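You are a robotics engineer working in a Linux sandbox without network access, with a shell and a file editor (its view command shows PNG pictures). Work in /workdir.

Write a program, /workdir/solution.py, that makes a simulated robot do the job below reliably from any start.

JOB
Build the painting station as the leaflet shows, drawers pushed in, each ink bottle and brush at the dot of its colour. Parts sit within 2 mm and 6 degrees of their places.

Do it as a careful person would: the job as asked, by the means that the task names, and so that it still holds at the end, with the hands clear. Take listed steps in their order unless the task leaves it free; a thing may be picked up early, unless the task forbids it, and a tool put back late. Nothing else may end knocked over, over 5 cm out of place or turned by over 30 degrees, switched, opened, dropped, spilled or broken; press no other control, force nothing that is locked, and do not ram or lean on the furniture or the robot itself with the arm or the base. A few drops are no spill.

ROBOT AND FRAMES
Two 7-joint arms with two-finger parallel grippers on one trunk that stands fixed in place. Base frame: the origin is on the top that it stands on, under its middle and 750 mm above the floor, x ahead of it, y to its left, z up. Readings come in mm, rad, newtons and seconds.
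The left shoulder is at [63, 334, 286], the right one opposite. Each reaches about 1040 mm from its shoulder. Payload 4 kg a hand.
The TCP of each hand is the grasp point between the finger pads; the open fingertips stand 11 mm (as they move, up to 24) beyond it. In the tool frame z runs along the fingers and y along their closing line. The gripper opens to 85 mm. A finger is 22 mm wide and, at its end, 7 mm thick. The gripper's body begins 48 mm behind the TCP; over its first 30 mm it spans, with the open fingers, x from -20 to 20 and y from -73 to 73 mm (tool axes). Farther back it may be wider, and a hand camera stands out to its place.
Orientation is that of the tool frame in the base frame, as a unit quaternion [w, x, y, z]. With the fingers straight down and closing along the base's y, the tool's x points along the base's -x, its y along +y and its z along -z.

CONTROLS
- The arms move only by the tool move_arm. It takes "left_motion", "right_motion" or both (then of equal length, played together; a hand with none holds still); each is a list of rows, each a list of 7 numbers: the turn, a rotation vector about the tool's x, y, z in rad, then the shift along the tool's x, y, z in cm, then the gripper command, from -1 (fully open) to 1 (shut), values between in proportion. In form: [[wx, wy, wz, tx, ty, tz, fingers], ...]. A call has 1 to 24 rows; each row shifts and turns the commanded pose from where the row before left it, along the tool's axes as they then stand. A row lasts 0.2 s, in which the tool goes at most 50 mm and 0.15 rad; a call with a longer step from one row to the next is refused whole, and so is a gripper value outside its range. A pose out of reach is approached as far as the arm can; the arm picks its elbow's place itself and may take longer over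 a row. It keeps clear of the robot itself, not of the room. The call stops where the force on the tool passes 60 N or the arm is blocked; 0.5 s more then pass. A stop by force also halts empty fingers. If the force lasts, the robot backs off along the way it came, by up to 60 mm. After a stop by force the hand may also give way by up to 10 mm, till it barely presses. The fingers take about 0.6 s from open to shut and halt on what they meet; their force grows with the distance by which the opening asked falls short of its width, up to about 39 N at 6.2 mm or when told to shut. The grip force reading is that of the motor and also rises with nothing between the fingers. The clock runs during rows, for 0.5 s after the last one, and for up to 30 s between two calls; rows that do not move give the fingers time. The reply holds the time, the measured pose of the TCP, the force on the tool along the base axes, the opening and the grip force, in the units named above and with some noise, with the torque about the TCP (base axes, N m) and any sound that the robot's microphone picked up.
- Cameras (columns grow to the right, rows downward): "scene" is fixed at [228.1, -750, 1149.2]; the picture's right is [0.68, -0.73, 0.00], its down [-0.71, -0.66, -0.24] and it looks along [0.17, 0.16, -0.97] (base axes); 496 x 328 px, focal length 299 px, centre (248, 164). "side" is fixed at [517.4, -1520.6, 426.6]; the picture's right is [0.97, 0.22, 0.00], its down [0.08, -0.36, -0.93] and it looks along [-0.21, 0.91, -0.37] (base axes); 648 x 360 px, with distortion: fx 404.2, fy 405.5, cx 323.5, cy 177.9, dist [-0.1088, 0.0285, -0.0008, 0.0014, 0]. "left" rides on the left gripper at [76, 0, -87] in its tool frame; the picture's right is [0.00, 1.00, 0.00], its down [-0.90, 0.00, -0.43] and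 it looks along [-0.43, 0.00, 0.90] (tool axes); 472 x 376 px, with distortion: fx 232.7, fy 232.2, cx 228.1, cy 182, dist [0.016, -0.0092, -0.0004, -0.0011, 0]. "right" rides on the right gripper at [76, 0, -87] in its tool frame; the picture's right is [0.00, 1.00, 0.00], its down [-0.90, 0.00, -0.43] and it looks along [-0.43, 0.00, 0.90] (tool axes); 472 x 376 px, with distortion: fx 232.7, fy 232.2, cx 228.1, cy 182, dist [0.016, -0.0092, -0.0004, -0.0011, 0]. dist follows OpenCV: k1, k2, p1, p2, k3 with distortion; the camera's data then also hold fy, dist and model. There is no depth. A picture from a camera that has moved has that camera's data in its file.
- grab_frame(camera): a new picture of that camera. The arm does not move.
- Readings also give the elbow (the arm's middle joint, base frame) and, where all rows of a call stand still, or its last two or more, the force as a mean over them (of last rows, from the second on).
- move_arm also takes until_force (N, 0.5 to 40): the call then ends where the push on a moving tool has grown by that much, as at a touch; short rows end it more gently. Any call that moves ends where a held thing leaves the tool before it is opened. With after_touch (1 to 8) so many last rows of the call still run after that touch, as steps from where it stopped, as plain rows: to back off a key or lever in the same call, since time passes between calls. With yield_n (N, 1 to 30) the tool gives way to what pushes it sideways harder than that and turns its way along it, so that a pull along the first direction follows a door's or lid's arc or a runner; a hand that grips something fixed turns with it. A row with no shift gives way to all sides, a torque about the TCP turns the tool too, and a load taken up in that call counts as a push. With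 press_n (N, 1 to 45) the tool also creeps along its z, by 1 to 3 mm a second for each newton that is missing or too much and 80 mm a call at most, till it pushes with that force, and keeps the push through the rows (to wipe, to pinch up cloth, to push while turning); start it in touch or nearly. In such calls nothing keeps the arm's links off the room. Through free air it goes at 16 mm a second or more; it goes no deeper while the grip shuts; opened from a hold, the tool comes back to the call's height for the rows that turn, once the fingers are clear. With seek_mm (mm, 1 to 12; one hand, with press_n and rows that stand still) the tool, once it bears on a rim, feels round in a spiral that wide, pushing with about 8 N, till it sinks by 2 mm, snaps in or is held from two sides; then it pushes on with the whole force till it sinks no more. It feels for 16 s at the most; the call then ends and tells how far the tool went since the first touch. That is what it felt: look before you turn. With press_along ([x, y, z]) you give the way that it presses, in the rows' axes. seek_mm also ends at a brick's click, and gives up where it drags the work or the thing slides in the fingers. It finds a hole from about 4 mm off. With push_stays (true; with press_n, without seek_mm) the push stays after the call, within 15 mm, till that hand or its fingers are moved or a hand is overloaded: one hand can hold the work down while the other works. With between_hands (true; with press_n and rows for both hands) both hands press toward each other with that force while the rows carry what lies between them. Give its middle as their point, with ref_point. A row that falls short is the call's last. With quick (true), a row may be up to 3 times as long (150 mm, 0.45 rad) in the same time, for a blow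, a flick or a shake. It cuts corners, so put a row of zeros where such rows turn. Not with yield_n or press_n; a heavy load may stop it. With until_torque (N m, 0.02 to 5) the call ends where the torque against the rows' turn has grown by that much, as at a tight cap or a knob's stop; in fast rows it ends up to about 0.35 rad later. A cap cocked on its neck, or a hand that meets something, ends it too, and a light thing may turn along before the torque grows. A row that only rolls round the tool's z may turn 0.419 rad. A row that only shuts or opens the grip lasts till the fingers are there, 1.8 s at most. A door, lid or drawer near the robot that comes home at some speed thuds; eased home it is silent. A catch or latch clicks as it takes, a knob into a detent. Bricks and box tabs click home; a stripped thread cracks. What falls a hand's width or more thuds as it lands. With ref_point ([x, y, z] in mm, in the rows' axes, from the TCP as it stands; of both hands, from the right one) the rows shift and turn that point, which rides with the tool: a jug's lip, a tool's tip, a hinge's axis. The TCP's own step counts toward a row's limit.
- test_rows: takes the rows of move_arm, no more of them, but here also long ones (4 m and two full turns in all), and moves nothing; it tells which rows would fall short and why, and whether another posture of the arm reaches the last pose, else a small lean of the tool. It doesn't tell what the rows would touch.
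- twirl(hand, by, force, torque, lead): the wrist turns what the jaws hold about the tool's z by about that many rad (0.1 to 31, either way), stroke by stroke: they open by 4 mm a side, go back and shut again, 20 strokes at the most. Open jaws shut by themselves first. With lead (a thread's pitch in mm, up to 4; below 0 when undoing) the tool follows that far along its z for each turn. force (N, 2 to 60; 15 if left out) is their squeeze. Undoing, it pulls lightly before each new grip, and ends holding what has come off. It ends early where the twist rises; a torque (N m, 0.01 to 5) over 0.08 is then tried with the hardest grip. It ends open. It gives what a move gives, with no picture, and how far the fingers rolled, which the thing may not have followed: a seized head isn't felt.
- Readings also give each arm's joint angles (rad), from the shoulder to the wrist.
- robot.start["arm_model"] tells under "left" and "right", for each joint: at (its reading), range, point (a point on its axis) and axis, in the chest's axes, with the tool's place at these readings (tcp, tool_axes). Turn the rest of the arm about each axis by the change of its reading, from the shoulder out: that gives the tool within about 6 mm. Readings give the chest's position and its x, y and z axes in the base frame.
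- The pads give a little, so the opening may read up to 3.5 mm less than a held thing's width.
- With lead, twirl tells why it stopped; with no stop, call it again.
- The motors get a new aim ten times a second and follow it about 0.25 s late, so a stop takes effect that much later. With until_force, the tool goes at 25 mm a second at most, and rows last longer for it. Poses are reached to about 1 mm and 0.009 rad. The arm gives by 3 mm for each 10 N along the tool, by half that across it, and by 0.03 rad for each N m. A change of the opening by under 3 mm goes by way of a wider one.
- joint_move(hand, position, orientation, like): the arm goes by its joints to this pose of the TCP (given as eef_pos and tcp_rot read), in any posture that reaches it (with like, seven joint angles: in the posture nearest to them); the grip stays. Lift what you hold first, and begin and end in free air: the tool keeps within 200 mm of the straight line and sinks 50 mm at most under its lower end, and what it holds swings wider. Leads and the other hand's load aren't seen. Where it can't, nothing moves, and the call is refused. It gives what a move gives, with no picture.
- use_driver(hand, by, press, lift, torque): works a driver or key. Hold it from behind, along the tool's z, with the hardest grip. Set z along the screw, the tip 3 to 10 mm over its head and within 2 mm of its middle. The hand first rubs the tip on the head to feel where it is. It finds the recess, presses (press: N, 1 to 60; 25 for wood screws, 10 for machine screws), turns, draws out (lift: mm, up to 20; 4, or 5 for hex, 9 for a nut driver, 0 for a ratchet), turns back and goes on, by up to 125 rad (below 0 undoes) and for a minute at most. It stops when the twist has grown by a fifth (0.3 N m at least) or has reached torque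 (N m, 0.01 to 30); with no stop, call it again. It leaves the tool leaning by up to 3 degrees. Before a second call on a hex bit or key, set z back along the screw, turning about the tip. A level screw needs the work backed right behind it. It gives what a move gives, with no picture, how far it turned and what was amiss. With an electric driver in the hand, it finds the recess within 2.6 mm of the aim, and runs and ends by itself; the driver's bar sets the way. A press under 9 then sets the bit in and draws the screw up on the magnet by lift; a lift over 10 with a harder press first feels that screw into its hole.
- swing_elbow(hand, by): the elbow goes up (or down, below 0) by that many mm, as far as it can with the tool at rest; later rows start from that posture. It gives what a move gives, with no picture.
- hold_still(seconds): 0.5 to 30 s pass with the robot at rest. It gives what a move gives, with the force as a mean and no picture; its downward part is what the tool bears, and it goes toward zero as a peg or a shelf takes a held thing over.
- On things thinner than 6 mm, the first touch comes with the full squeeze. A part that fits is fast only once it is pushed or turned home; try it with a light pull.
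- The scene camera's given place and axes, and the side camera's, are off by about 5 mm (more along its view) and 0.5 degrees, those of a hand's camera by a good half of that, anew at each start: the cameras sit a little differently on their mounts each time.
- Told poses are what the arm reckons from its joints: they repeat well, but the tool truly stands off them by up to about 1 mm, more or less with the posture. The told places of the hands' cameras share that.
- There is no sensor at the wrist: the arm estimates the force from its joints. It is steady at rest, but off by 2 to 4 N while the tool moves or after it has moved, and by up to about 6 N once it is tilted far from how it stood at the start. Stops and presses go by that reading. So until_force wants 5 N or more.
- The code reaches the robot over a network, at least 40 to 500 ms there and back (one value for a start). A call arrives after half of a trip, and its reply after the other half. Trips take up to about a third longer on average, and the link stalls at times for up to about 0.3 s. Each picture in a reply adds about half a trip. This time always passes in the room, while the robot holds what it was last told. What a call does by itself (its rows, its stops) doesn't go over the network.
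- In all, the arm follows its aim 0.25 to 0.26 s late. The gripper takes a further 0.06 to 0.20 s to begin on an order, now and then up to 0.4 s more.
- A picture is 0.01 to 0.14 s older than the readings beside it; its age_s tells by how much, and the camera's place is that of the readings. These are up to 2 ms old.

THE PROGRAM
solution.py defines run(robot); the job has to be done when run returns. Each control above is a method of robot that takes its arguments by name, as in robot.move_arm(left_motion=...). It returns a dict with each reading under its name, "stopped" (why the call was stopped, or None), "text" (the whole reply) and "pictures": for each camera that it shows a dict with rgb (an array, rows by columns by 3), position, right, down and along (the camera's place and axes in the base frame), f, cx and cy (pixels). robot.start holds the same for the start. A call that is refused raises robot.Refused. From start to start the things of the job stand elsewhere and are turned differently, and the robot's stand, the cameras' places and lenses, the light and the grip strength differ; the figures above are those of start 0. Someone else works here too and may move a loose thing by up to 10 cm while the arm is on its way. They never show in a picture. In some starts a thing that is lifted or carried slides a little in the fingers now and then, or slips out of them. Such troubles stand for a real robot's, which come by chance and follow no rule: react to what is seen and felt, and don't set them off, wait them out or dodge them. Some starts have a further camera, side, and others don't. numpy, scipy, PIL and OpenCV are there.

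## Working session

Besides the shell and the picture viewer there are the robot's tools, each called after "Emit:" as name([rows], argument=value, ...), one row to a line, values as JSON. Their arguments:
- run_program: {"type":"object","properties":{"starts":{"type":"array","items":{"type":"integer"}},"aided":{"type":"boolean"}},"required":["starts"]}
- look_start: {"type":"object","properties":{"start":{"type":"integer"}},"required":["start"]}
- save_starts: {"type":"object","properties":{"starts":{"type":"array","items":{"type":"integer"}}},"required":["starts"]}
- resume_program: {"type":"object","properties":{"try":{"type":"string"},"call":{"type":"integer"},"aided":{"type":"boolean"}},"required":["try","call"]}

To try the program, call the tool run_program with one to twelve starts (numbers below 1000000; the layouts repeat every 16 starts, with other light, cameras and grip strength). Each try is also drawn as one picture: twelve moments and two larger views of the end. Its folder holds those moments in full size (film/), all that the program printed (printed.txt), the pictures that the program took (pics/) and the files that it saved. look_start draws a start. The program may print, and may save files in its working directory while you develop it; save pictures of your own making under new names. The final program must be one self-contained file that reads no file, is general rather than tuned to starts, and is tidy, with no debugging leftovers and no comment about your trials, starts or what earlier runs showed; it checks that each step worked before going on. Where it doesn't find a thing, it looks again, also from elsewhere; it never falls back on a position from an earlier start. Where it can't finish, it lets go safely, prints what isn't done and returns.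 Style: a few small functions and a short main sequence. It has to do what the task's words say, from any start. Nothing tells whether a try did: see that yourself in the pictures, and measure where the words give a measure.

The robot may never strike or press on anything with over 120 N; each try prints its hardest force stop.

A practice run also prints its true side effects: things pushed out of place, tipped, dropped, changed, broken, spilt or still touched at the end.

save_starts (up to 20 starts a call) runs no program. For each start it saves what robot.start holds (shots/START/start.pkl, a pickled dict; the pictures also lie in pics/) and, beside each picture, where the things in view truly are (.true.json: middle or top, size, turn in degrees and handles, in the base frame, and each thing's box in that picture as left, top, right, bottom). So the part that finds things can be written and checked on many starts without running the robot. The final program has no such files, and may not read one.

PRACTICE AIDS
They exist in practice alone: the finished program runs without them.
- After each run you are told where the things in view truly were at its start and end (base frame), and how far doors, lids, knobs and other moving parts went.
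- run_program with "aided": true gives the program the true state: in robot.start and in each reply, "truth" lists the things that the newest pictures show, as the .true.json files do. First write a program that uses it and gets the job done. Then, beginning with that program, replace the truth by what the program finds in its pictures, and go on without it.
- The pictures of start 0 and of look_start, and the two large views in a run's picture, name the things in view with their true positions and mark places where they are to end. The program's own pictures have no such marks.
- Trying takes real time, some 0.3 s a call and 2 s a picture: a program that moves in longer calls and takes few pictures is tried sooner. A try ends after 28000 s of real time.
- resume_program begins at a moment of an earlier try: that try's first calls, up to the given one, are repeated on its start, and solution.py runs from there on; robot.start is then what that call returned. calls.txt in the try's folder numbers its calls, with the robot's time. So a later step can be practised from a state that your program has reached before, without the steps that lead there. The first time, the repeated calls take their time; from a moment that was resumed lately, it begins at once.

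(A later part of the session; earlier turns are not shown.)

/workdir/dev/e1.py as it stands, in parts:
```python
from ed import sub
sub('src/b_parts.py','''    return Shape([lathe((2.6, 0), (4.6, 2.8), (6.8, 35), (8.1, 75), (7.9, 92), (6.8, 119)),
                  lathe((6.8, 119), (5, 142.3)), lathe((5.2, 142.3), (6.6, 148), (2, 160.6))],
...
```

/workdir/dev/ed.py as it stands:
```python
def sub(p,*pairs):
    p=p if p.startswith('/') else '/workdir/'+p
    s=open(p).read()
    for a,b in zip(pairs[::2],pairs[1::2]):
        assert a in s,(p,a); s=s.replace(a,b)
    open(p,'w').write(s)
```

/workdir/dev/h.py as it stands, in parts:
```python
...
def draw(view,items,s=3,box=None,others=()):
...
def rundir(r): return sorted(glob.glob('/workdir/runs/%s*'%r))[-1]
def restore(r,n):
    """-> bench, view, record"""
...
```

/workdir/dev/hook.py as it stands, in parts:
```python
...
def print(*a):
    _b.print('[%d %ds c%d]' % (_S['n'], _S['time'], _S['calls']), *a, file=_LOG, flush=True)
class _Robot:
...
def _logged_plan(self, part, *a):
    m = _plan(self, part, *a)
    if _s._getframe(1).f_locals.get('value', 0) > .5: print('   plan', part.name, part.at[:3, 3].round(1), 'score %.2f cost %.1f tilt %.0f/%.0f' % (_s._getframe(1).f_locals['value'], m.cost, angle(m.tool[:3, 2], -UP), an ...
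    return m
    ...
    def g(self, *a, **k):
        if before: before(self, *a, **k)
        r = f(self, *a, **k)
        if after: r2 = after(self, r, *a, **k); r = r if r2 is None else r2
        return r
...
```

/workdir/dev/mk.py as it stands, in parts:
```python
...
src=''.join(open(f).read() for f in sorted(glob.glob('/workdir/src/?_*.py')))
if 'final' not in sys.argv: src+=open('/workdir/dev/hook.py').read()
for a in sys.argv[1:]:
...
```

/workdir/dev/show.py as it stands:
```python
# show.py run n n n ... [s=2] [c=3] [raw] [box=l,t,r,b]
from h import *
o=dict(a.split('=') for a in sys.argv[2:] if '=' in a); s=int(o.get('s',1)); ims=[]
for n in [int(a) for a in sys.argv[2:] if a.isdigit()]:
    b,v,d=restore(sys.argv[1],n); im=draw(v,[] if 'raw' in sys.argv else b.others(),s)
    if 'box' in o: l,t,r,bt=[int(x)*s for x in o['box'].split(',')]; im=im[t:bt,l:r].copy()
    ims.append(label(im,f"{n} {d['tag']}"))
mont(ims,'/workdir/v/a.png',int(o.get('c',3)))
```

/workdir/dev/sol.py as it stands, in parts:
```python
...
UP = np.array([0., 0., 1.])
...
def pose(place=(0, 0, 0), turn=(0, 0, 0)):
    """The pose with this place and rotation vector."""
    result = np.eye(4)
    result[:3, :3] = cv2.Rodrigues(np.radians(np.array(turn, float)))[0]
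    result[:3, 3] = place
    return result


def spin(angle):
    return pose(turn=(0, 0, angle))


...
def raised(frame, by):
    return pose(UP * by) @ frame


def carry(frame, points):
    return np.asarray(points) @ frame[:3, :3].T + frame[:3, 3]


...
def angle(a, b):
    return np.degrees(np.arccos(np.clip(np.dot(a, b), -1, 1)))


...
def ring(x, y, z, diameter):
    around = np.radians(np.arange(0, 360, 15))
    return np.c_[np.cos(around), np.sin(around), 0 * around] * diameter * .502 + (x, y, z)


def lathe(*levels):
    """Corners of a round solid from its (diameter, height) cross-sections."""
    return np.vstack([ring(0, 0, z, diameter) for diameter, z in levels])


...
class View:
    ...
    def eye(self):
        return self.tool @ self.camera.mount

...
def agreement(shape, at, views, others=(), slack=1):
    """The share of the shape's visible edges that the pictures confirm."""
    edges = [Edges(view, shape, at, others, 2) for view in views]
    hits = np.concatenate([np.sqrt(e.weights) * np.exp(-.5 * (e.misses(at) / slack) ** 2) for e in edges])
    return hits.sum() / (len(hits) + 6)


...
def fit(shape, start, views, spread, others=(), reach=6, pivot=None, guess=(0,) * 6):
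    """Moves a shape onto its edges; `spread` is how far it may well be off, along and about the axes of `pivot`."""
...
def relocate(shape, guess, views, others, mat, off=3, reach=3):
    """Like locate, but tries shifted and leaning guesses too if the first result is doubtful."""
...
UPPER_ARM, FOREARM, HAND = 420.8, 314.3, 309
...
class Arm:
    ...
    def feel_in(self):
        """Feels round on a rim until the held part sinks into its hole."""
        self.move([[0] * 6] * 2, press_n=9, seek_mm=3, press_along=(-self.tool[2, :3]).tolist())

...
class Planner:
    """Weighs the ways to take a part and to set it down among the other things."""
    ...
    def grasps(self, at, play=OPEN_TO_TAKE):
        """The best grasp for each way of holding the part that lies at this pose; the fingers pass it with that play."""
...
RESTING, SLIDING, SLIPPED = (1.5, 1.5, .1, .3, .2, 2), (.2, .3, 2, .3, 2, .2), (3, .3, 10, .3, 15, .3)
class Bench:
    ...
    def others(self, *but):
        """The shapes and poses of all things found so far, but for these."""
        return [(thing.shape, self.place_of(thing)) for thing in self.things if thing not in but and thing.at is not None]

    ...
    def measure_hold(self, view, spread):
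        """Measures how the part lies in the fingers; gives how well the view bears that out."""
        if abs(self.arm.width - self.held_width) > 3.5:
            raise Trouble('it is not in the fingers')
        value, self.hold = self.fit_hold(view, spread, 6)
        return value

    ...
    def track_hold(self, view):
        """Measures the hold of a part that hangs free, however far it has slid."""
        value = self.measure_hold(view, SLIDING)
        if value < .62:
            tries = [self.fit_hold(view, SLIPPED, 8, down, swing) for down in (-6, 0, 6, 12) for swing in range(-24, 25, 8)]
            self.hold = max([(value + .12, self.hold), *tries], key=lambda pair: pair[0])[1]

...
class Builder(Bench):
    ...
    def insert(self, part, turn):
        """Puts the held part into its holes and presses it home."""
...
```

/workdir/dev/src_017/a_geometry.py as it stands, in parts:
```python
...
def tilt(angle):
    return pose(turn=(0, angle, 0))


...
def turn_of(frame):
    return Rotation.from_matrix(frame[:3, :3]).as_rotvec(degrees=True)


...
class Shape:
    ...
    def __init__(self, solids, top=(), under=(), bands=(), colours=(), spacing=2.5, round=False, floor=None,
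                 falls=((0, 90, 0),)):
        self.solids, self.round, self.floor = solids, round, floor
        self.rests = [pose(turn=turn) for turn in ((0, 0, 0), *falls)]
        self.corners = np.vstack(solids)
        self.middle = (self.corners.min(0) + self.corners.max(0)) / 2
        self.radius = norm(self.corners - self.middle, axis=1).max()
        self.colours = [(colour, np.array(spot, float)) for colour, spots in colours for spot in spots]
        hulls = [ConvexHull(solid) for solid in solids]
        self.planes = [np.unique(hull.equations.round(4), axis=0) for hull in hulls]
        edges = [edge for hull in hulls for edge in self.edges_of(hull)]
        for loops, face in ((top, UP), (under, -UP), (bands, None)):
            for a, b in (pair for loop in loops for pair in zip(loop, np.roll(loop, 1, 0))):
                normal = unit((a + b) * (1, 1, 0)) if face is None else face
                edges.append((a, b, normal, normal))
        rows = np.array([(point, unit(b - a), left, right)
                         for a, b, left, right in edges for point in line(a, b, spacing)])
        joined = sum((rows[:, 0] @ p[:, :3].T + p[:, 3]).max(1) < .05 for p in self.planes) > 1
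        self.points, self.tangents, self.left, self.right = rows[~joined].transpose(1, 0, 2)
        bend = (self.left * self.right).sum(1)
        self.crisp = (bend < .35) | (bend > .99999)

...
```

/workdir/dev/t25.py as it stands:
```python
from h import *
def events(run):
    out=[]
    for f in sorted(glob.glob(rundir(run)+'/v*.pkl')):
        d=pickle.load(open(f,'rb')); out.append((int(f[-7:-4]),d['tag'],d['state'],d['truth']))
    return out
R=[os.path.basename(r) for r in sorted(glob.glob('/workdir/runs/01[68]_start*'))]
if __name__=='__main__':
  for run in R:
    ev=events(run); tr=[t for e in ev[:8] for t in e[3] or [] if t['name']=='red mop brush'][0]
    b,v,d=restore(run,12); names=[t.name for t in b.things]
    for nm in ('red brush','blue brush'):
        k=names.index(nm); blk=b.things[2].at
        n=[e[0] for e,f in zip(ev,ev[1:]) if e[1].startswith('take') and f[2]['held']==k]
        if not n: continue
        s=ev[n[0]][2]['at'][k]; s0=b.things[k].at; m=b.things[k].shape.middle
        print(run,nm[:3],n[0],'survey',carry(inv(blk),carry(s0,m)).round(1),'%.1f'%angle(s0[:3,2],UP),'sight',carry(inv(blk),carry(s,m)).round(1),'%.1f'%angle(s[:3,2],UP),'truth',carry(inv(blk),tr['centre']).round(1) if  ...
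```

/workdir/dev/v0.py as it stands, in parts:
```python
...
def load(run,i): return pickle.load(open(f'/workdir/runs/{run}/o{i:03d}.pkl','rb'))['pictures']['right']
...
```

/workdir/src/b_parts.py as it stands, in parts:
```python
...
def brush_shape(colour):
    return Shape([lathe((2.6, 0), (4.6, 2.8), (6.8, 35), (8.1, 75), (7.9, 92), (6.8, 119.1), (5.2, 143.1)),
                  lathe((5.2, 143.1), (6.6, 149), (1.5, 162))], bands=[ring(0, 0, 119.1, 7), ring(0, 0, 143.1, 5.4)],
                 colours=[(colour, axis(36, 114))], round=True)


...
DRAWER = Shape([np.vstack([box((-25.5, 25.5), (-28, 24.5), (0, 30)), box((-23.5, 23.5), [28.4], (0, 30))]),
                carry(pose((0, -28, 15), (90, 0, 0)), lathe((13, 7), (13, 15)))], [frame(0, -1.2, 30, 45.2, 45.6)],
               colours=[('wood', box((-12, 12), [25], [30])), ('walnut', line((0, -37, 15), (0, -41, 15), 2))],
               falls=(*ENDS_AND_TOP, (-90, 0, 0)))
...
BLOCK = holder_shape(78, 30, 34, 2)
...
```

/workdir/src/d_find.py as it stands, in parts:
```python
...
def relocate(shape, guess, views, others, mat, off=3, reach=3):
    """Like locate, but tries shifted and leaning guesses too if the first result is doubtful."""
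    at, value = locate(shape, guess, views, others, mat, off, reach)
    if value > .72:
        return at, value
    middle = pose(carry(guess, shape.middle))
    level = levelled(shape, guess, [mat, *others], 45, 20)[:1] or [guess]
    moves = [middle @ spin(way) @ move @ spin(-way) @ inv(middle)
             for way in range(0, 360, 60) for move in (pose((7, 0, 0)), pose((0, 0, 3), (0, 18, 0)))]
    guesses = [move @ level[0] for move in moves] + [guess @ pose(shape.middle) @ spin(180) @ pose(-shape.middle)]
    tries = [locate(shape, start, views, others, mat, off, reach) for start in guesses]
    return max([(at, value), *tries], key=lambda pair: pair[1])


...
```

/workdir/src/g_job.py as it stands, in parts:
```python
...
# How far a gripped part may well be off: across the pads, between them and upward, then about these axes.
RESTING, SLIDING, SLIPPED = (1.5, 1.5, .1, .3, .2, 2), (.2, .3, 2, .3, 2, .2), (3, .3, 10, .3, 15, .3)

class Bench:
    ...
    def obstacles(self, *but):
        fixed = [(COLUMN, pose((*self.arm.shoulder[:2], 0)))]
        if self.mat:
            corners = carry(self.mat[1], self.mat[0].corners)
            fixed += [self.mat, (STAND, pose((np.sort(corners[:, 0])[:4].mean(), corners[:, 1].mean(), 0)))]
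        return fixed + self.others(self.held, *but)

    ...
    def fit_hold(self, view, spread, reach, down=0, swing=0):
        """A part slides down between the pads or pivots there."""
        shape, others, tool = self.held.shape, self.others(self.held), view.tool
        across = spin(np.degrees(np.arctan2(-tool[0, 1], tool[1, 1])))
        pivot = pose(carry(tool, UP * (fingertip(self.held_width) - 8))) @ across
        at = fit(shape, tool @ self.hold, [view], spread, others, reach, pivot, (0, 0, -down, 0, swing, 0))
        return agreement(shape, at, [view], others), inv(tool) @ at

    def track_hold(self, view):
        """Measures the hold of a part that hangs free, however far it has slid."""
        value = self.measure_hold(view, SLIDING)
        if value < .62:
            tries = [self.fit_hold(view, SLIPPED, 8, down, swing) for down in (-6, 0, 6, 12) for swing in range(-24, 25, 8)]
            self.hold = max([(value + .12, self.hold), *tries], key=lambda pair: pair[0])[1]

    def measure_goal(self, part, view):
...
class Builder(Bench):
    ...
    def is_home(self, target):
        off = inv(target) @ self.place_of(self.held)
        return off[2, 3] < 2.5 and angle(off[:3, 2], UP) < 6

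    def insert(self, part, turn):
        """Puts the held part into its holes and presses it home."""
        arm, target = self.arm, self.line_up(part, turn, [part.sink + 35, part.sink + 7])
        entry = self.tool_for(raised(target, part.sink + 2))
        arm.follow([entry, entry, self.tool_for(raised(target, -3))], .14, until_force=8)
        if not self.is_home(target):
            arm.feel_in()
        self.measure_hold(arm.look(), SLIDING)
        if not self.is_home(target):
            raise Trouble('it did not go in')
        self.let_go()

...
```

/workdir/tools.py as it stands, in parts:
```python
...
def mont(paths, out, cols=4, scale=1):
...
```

View /workdir/v/a.png

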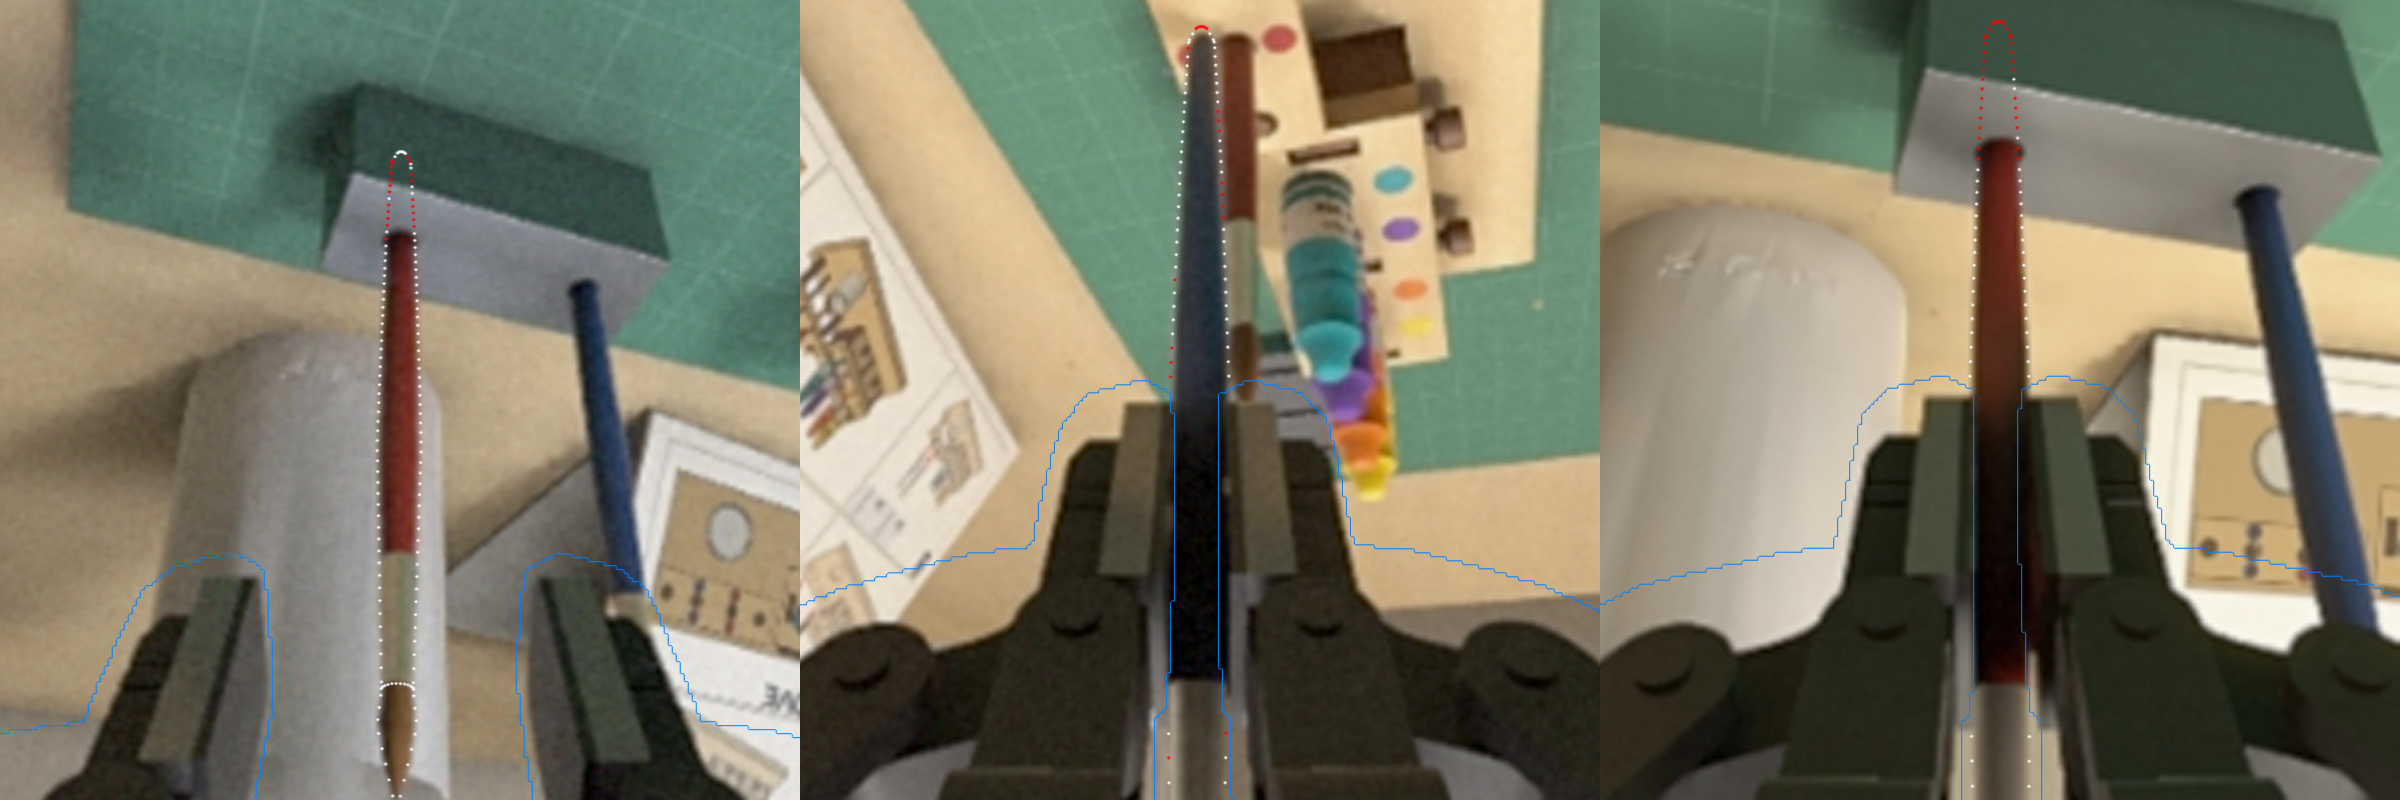

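```bash
cd /workdir; python - <<'E'
import sys; sys.path.insert(0,'dev')
from ed import sub
sub('src/b_parts.py','lathe((2.6, 0), (4.6, 2.8), (6.8, 35), (8.1, 75), (7.9, 92), (6.8, 119.1), (5.2, 143.1))','lathe((2.6, 0), (4.7, 3.2), (6.8, 35), (8.1, 75), (8.1, 92), (5.2, 143.1))','(6.6, 149), (1.5, 162)','(6.6, 149.3), (.8, 162)','ring(0, 0, 119.1, 7)','ring(0, 0, 119.1, 6.7)')
E
cd dev; cat > t30.py <<'E'
from t25 import *
import re
C=pickle.load(open('brush_events.pkl','rb')); E=[]; ims=[]
for run,n,k in C:
    b0,_,_=restore(run,12); b,v,d=restore(run,n-1); _,v1,_=restore(run,n); p=b.things[k]
    blk=fit(BLOCK,b.things[2].at,[v,v1],(2,2,.05,.05,.05,2),[(p.shape,p.at)],4)
    side=np.sign(carry(inv(blk),b0.things[k].at[:3,3])[0]); geo=blk@pose((23.7*side,0,2)); T=spin(-np.degrees(np.arctan2(-v1.tool[0,1],v1.tool[1,1])))[:3,:3]
    at,val=relocate(p.shape,raised(p.at,-2),[v],b.others(p),b.mat,4,6); out=[T@(at[:3,3]-geo[:3,3])]
    p.at=at; b.held,b.hold,b.held_width=p,inv(v1.tool)@at,8; b.arm.width=8; b.arm.tool=v1.tool; b.measure_hold(v1,RESTING); out.append(T@((v1.tool@b.hold)[:3,3]-geo[:3,3]))
    for j in (1,2):
        bb,vj,dj=restore(run,n+j); b.arm.tool=vj.tool; b.track_hold(vj); out.append(T@((v1.tool@b.hold)[:3,3]-geo[:3,3]))
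    ims.append(draw(vj,[(p.shape,vj.tool@b.hold)],3)[240:900,600:770].copy())
    E.append(np.concatenate(out)); print(run,p.name[:3],'%.2f'%val,E[-1].round(1),'pitch %.1f'%angle((v1.tool@b.hold)[:3,2],UP))
print(np.mean(E,0),np.std(E,0)); mont(ims[::2],'/workdir/v/a.png',11)
for run,n,k in C:
    if run[-2:] not in('42','47') : continue
    b,v1,_=restore(run,n); p=b.things[k]; _,v,_=restore(run,n-1); at,val=relocate(p.shape,raised(b.things[k].at,-2),[v],b.others(p),b.mat,4,6)
    b.held,b.hold,b.held_width=p,inv(v1.tool)@at,8; b.arm.width=8; b.arm.tool=v1.tool; b.measure_hold(v1,RESTING)
    for j in range(n+1,n+46):
        bb,vj,dj=restore(run,j)
        if bb.held is None: break
        b.arm.tool=vj.tool; b.base.at=bb.base.at
        if dj['tag'].startswith('lower'): b.track_hold(vj)
        else:
            l=[l for l in open(rundir(run)+'/log.txt') if l.startswith('[%d '%j) and 'seat' in l][0]; N=[float(x) for x in re.findall(r'-?\d+\.?\d*',l.split('seat')[1])]
            print(j,'old seat %.1f new %.1f'%(N[2]+2,N[2]+2+(vj.tool@b.hold)[2,3]-(vj.tool@bb.hold)[2,3]),'pitch diff %.1f'%angle(b.hold[:3,2],bb.hold[:3,2]),'lean %.1f'%angle(b.hold[:3,2],-UP))
E
python t30.py
```

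```text
016_start0 red 0.91 [-0.7  0.1  0.  -0.4  0.2  0.1 -0.2  0.2  0.1  0.1  0.3  0.2] pitch 0.4
016_start0 blu 0.91 [-0.2  0.6  0.1  2.6  0.3  0.2  0.1  0.4  0.1  0.3  0.4  0.1] pitch 1.5
016_start1 red 0.91 [ 0.3  0.1  0.1  0.4  0.4  0.1 -0.   0.6  0.1 -0.5  0.4  0.1] pitch 0.7
016_start1 blu 0.89 [ 0.2  0.4 -0.1  1.3  0.7 -0.1  0.4  0.3 -0.2 -0.   0.4 -0.1] pitch 0.9
016_start5 red 0.90 [0.3 0.1 0.4 0.3 0.5 0.4 0.  0.3 0.4 0.2 0.4 0.4] pitch 0.2
016_start5 blu 0.87 [0.1 0.7 0.1 1.7 1.  0.1 0.6 0.9 0.5 0.8 1.  0.6] pitch 0.7
016_start9 red 0.88 [-0.1  0.4  0.2 -0.2 -0.1  0.2 -0.1 -0.   0.3 -0.3  0.   0.3] pitch 0.4
016_start9 blu 0.91 [ 0.2 -0.4  0.1  0.1 -0.3  0.1  0.3 -0.4  0.1  0.2 -0.3  0.1] pitch 0.3
018_start34 red 0.89 [ 0.2 -0.1 -0.   1.4  0.1 -0.   0.6  0.1 -0.   0.6  0.1 -0. ] pitch 0.5
018_start34 blu 0.90 [ 0.3  0.4  0.  -0.5  0.4 -0.   1.1  0.5  0.1  1.   0.8  0. ] pitch 0.8
018_start35 red 0.91 [ 0.5  0.5  0.2  1.5 -0.2  0.2  0.  -0.5  0.1 -0.1 -0.5  0.2] pitch 1.0
018_start35 blu 0.89 [ 0.7  0.8 -0.1  2.5  0.4 -0.   0.5  0.4 -0.1  0.2 -0.1 -0.1] pitch 1.5
018_start38 red 0.92 [ 0.2 -0.   0.   0.5 -0.2  0.1  0.2 -0.2  0.   0.4 -0.3  0. ] pitch 0.3
018_start38 blu 0.88 [ 0.4  0.4 -0.2  2.   0.7 -0.1  0.6  1.  -0.2  0.   0.9 -0.2] pitch 1.3
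018_start39 red 0.90 [-0.1  0.1  0.1  1.3  0.3  0.2  0.6  0.3  0.1  0.3  0.5  0. ] pitch 0.7
018_start39 blu 0.90 [-0.1 -0.2  0.1  2.4  0.1  0.2 -0.2  0.1  0.  -0.7  0.  -0. ] pitch 2.1
018_start40 red 0.87 [ 0.2  0.2 -0.1  0.1  0.2 -0.1  0.2  0.1 -0.1  0.6  0.  -0. ] pitch 0.4
018_start40 blu 0.88 [-0.5  0.1 -0.1  2.9 -0.1 -0.  -0.1 -0.6 -0.  -0.9 -0.5 -0.1] pitch 2.5
018_start42 red 0.88 [ 0.  -0.1  0.1  0.5  0.   0.2  0.3 -0.3  0.2  0.1 -0.2  0.1] pitch 0.3
018_start45 red 0.91 [ 0.2 -0.4 -0.1 -0.9  0.1 -0.1  0.1  0.1 -0.1  0.3  0.2 -0.1] pitch 1.0
018_start45 blu 0.90 [ 0.4  0.4 -0.1  0.4  0.5 -0.1  1.   0.2 -0.   1.   0.5 -0. ] pitch 0.4
018_start47 red 0.90 [ 0.8 -0.2  0.1  2.4 -0.1  0.1 -0.1  0.2  0.1 -0.3  0.3  0.1] pitch 1.8
[0.15 0.17 0.04 1.01 0.24 0.08 0.27 0.17 0.07 0.16 0.19 0.07] [0.34 0.33 0.14 1.12 0.33 0.14 0.36 0.39 0.17 0.48 0.41 0.18]
118 old seat 64.8 new 61.3 pitch diff 0.2 lean 30.3
122 old seat 64.9 new 58.1 pitch diff 1.6 lean 23.9
126 old seat 69.4 new 61.3 pitch diff 8.3 lean 12.3
129 old seat 71.0 new 61.7 pitch diff 6.1 lean 12.0
132 old seat 68.5 new 61.2 pitch diff 5.5 lean 11.7
135 old seat 65.7 new 60.6 pitch diff 4.3 lean 11.8
138 old seat 67.5 new 61.2 pitch diff 5.0 lean 13.6
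141 old seat 70.4 new 61.8 pitch diff 5.2 lean 12.3
144 old seat 69.5 new 61.9 pitch diff 5.5 lean 12.0
147 old seat 68.8 new 61.7 pitch diff 5.1 lean 12.3
150 old seat 69.3 new 61.8 pitch diff 5.5 lean 11.6
153 old seat 69.1 new 61.9 pitch diff 5.5 lean 12.0
156 old seat 69.0 new 62.6 pitch diff 5.1 lean 11.8
159 old seat 68.8 new 61.5 pitch diff 5.2 lean 12.4
109 old seat 9.6 new 6.2 pitch diff 0.4 lean 31.7
112 old seat 64.8 new 60.2 pitch diff 0.2 lean 30.2
115 old seat 63.9 new 58.5 pitch diff 1.0 lean 28.7
118 old seat 13.0 new 6.8 pitch diff 13.3 lean 14.9
121 old seat 15.8 new 6.8 pitch diff 9.5 lean 14.8Traceback (most recent call last):
  File "/workdir/dev/t30.py", line 25, in <module>
    l=[l for l in open(rundir(run)+'/log.txt') if l.startswith('[%d '%j) and 'seat' in l][0]; N=[float(x) for x in re.findall(r'-?\d+\.?\d*',l.split('seat')[1])]
      ~~~~~~~~~~~~~~~~~~~~~~~~~~~~~~~~~~~~~~~~~~~~~~~~~~~~~~~~~~~~~~~~~~~~~~~~~~~~~~~~~~~^^^
IndexError: list index out of range
```

View /workdir/v/a.png

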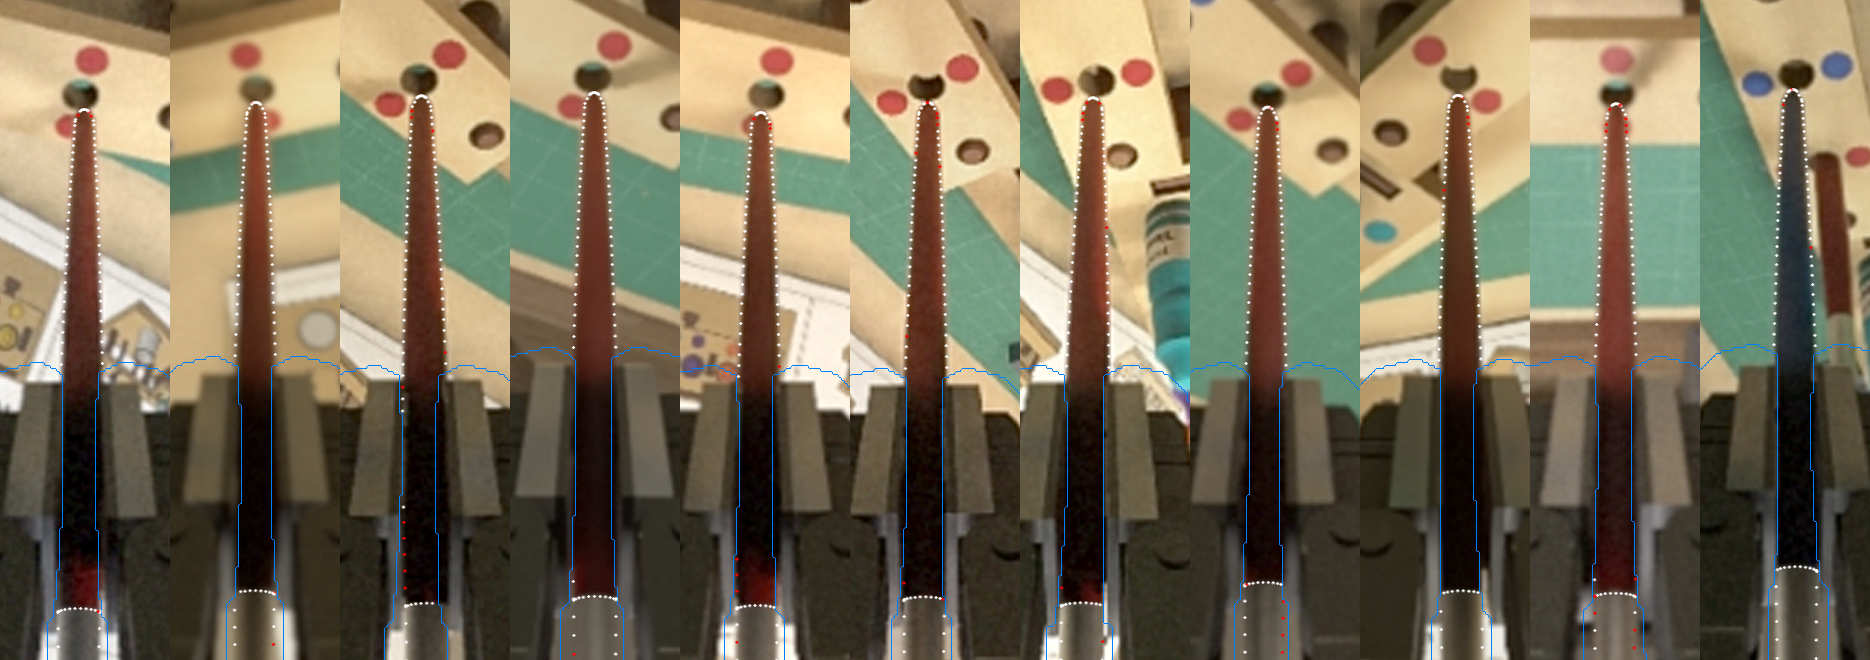

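```bash
cd /workdir; python - <<'E'
import sys; sys.path.insert(0,'dev')
from ed import sub
sub('src/g_job.py','(1.5, 1.5, .1, .3, .2, 2), (.2','(.4, 1.5, .1, .3, .2, 2), (.2','''        if not self.is_home(target):
            arm.feel_in()''','''        if not self.is_home(target) and 'brush' not in part.name:
            arm.feel_in()''')
sub('dev/hook.py',"if _s._getframe(1).f_locals.get('value', 0) > .5:","if m.target is not None and _s._getframe(1).f_locals.get('value', 0) > .5:")
E
cd dev; sed -n '/^\[36 /,/^\[61 /p' ../runs/018_start42/log.txt | grep -v hold_still | cut -c1-150; python show.py 018_start42 36 37 38 39 40 41 42 43 44 53 54 55 56 57 58 60 s=2 c=4 box=110,50,350,260
```

```text
[36 199s c99]    goal [-0.21  0.33 -0.14] [-0.1  0.1 -0.1] agree 0.94
[36 199s c99]    sits [ 0.34 -0.35 -0.02] [-0.  -0.1 -0.1] 0.82 True
[36 199s c99] drawer
[37 211s c101]    plan drawer [ 325.5 -842.4    7.9] score 0.88 cost 5.1 tilt 0/0
[38 220s c105]    hold [-1.28  0.58 -0.1 ] [-0.5 -0.2  0.1] agree 0.79
[38 222s c106]    relay
[39 230s c109]    hold [ 0.18  0.02 -0.16] [-0.1  0.2 -0.1] agree 0.86
[40 241s c114]    plan drawer [ 451.1 -549.5    7.7] score 0.89 cost 1.4 tilt 0/0
[41 247s c118]    hold [ 0.01  0.51 -0.03] [-0.  -0.1 -0.1] agree 0.73
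[41 262s c122]       joint_move [ -44.   13.    1.  132.   -1.   34. -137.]
[42 263s c124]    hold [ 0.32  0.59 -1.8 ] [ 0.   1.2 -0.2] agree 0.31
[42 263s c124]    slid: [  5.5   0.5 -13.7] [-0.  25.4 -0.5] agree 0.44
[42 263s c124] drawer: it has shifted in the fingers
[42 267s c126]    relay
[43 284s c129]    hold [ 1.26 -0.25 -0.22] [0.  3.4 0.1] agree 0.28
[43 284s c129]    slid: [10.6 -0.6  2.8] [ 0.2 36.5 -0.1] agree 0.59
[43 284s c129] drawer: it has shifted in the fingers
[43 289s c131]    relay
[44 304s c134]    hold [ 0.24 -0.09  0.14] [-0.   0.1 -0.1] agree 0.52
[45 319s c139]    search: drawer
[45 329s c141]       joint_move [-37.  27.   1.  83.  -0.  70.  38.]
[47 331s c144]    found: [ 446. -554.   37.] [-0.7  -0.71  0.01]
[48 352s c146]    search: drawer
[50 362s c150]    found: [ 446. -555.   37.] [-0.7  -0.71  0.01]
[51 373s c152]    search: drawer
[53 382s c156]    found: [ 446. -554.   37.] [-0.7  -0.71  0.01]
[53 382s c156]    plan drawer [ 446.1 -554.4   37.1] score 0.54 cost 13.3 tilt 30/60
[54 393s c158]    plan drawer [ 446.5 -554.9   36.6] score 0.57 cost 13.2 tilt 30/60
[55 405s c162]    hold [-0.63  0.33  0.42] [-0.4  0.2 -0.2] agree 0.59
[55 407s c163]    relay
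[56 419s c167]    hold [ 0.29  0.05 -0.18] [0.1 0.3 0. ] agree 0.60
[57 436s c173]    plan drawer [ 456.2 -536.5    8.7] score 0.63 cost 1.4 tilt 0/0
[58 443s c177]    hold [ 0.17 -0.49 -0.08] [-0.1 -0.3 -0.3] agree 0.61
[58 453s c180]       joint_move [ -44.   13.    1.  132.    1.   34. -139.]
[59 454s c182]    hold [-0.09  0.06 -0.64] [-0.1 -0.4 -0.1] agree 0.63
[59 454s c182]    goal [-0.98 -2.03  0.13] [ 0.  -0.   0.4] agree 0.89
[60 456s c184]    hold [ 0.02 -0.01  1.02] [ 0.1  0.8 -0. ] agree 0.59
[60 456s c184]    goal [0.13 0.06 0.06] [-0.   0.  -0.2] agree 0.83
[61 471s c191]    goal [ 0.35  0.08 -0.02] [0.  0.  0.2] agree 0.87
```

View /workdir/v/a.png

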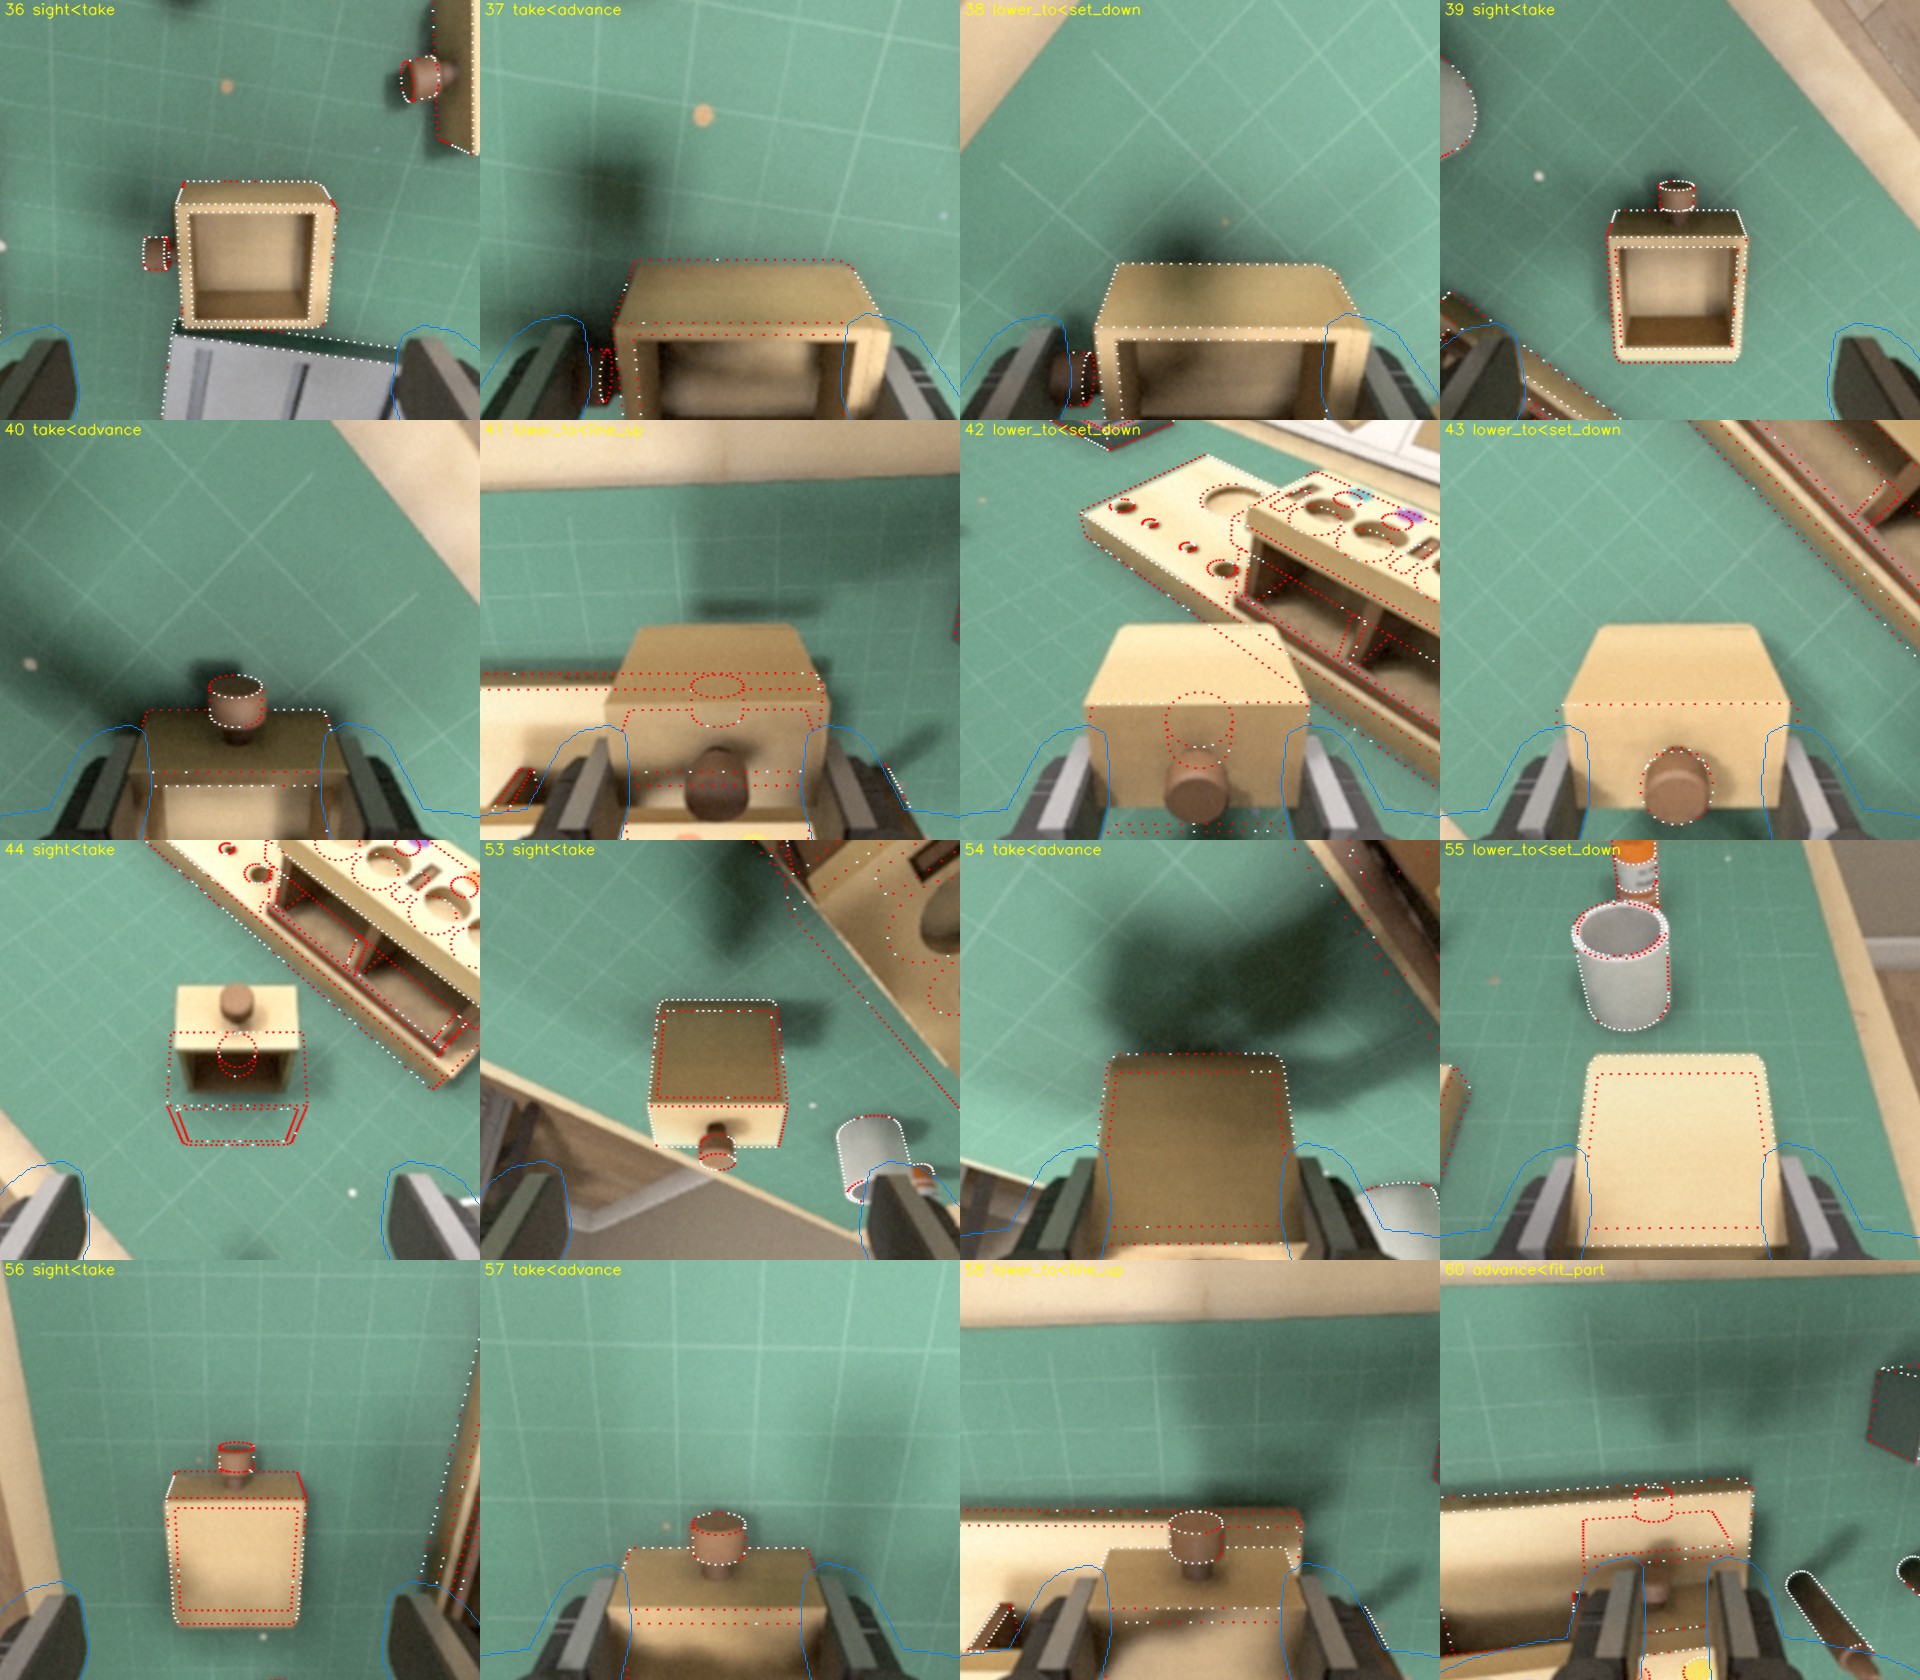

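```bash
cd /workdir; cat > dev/e1.py <<'E'
from ed import sub
sub('src/d_find.py','''    guesses = [move @ level[0] for move in moves] + [guess @ pose(shape.middle) @ spin(180) @ pose(-shape.middle)]
''','''    guesses = [move @ level[0] for move in moves] + [at @ flip for flip in shape.flips]
''','''    """Like locate, but tries shifted and leaning guesses too if the first result is doubtful."""''',
'''    """Like locate, but tries shifted, leaning and reversed guesses too if the first result is doubtful."""''')
sub('src/a_geometry.py','''        self.radius = norm(self.corners - self.middle, axis=1).max()
''','''        self.radius = norm(self.corners - self.middle, axis=1).max()
        self.flips = [pose(self.middle, turn) @ pose(-self.middle) for turn in np.eye(3) * 180]
''')
sub('src/g_job.py','''        if value < .62:
            tries = [self.fit_hold(view, SLIPPED, 8, down, swing) for down in (-6, 0, 6, 12) for swing in range(-24, 25, 8)]
            self.hold = max([(value + .12, self.hold), *tries], key=lambda pair: pair[0])[1]
''','''        best = value + .12, self.hold
        for swings in (range(-24, 25, 8), (*range(-96, -24, 8), *range(32, 97, 8))):
            if best[0] < .74:
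                tries = [self.fit_hold(view, SLIPPED, 8, down, swing) for down in (-6, 0, 6, 12) for swing in swings]
                best = max([best, *tries], key=lambda pair: pair[0])
        self.hold = best[1]
''')
E
PYTHONPATH=dev python dev/e1.py; cd dev; cat > t31.py <<'E'
from h import *
from scipy.optimize import least_squares
b,v,d=restore('018_start42',41); t0=time.time(); h0=b.hold; b.track_hold(v); print(turn_of(b.hold@inv(h0)),agreement(DRAWER,v.tool@b.hold,[v],b.others(b.held)),time.time()-t0)
ims=[draw(v,[(DRAWER,v.tool@b.hold)],2)[100:520,220:700].copy()]
for n in (47,53,56):
    b,v,d=restore('018_start42',n); p=b.parts[4]; at,val=relocate(DRAWER,p.at,[v],b.others(p),b.mat,4,6); print(n,val,at[:3,2]); ims.append(draw(v,[(DRAWER,at)],2)[100:520,220:700].copy())
mont(ims,'/workdir/v/a.png',4)
a=b.arm
def fk(j): return pose(a.shoulder)@spin(j[0])@tilt(j[1])@pose(UP*UPPER_ARM)@spin(-j[2])@tilt(j[3])@pose(UP*FOREARM)@spin(-j[4])@tilt(j[5])@spin(180-j[6])@pose(UP*HAND)
for J in ([-44,13,0,132,0,34,-137],[-37,27,0,83,0,70,38],[-40,0,0,130,0,50,0],[-30,40,0,80,0,60,0]):
  for j3 in (42,60):
    J=np.array(J,float); T=fk(J)
    def res(x): q=np.r_[x[:2],j3,x[2:]]; e=inv(T)@fk(q); return np.r_[e[:3,3],turn_of(e)*3]
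    x=least_squares(res,np.r_[J[0]+j3*.6,J[1],J[3:]]).x; q=np.r_[x[:2],j3,x[2:]]; m=fk((q+J)/2)
    print(J,q.round(),'mid deviation',(m[:3,3]-T[:3,3]).round(1))
b,v,d=restore('018_start47',141); p=b.parts[14]; print(p.at[:3,3],p.at[:3,2]); pl=Planner(b.arm,p,b.obstacles(p)); G=pl.grasps(p.at); print([(round(g.cost,1),round(angle(g.tool[:3,2],-UP))) for g in G])
E
python t31.py
```

```text
[ 0.49 62.34 -0.57] 0.7973808937269109 1.7307569980621338
47 0.8184881059600915 [0.71 0.71 0.  ]
53 0.8862549118963571 [0.7  0.71 0.01]
56 0.8613410443043177 [-0. -0. -1.]
[ -44.   13.    0.  132.    0.   34. -137.] [  -9.   16.   42.  132.  -19.   36. -115.] mid deviation [-3.9  3.8 -4.5]
[ -44.   13.    0.  132.    0.   34. -137.] [   3.   22.   60.  132.  -30.   40. -102.] mid deviation [-11.   10.3 -11.5]
[-37.  27.   0.  83.   0.  70.  38.] [-12.  32.  42.  83. -22.  73.  56.] mid deviation [ -5.6   2.  -10.5]
[-37.  27.   0.  83.   0.  70.  38.] [ -3.  38.  60.  83. -33.  78.  66.] mid deviation [-14.4   3.4 -23.2]
[-40.   0.   0. 130.   0.  50.   0.] [  2.   0.  42. 130.  -0.  50.   0.] mid deviation [-0.  0. -0.]
[-40.   0.   0. 130.   0.  50.   0.] [ 20.  -0.  60. 130.   0.  50.  -0.] mid deviation [-0. -0.  0.]
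[-30.  40.   0.  80.   0.  60.   0.] [ -8.  46.  42.  80. -32.  66.  24.] mid deviation [-12.3   3.2 -13.9]
[-30.  40.   0.  80.   0.  60.   0.] [ -0.  53.  60.  80. -46.  73.  33.] mid deviation [-28.9   4.6 -28.8]
[ 237.32 -440.82   12.39] [-0.62 -0.79  0.  ]
[]
```

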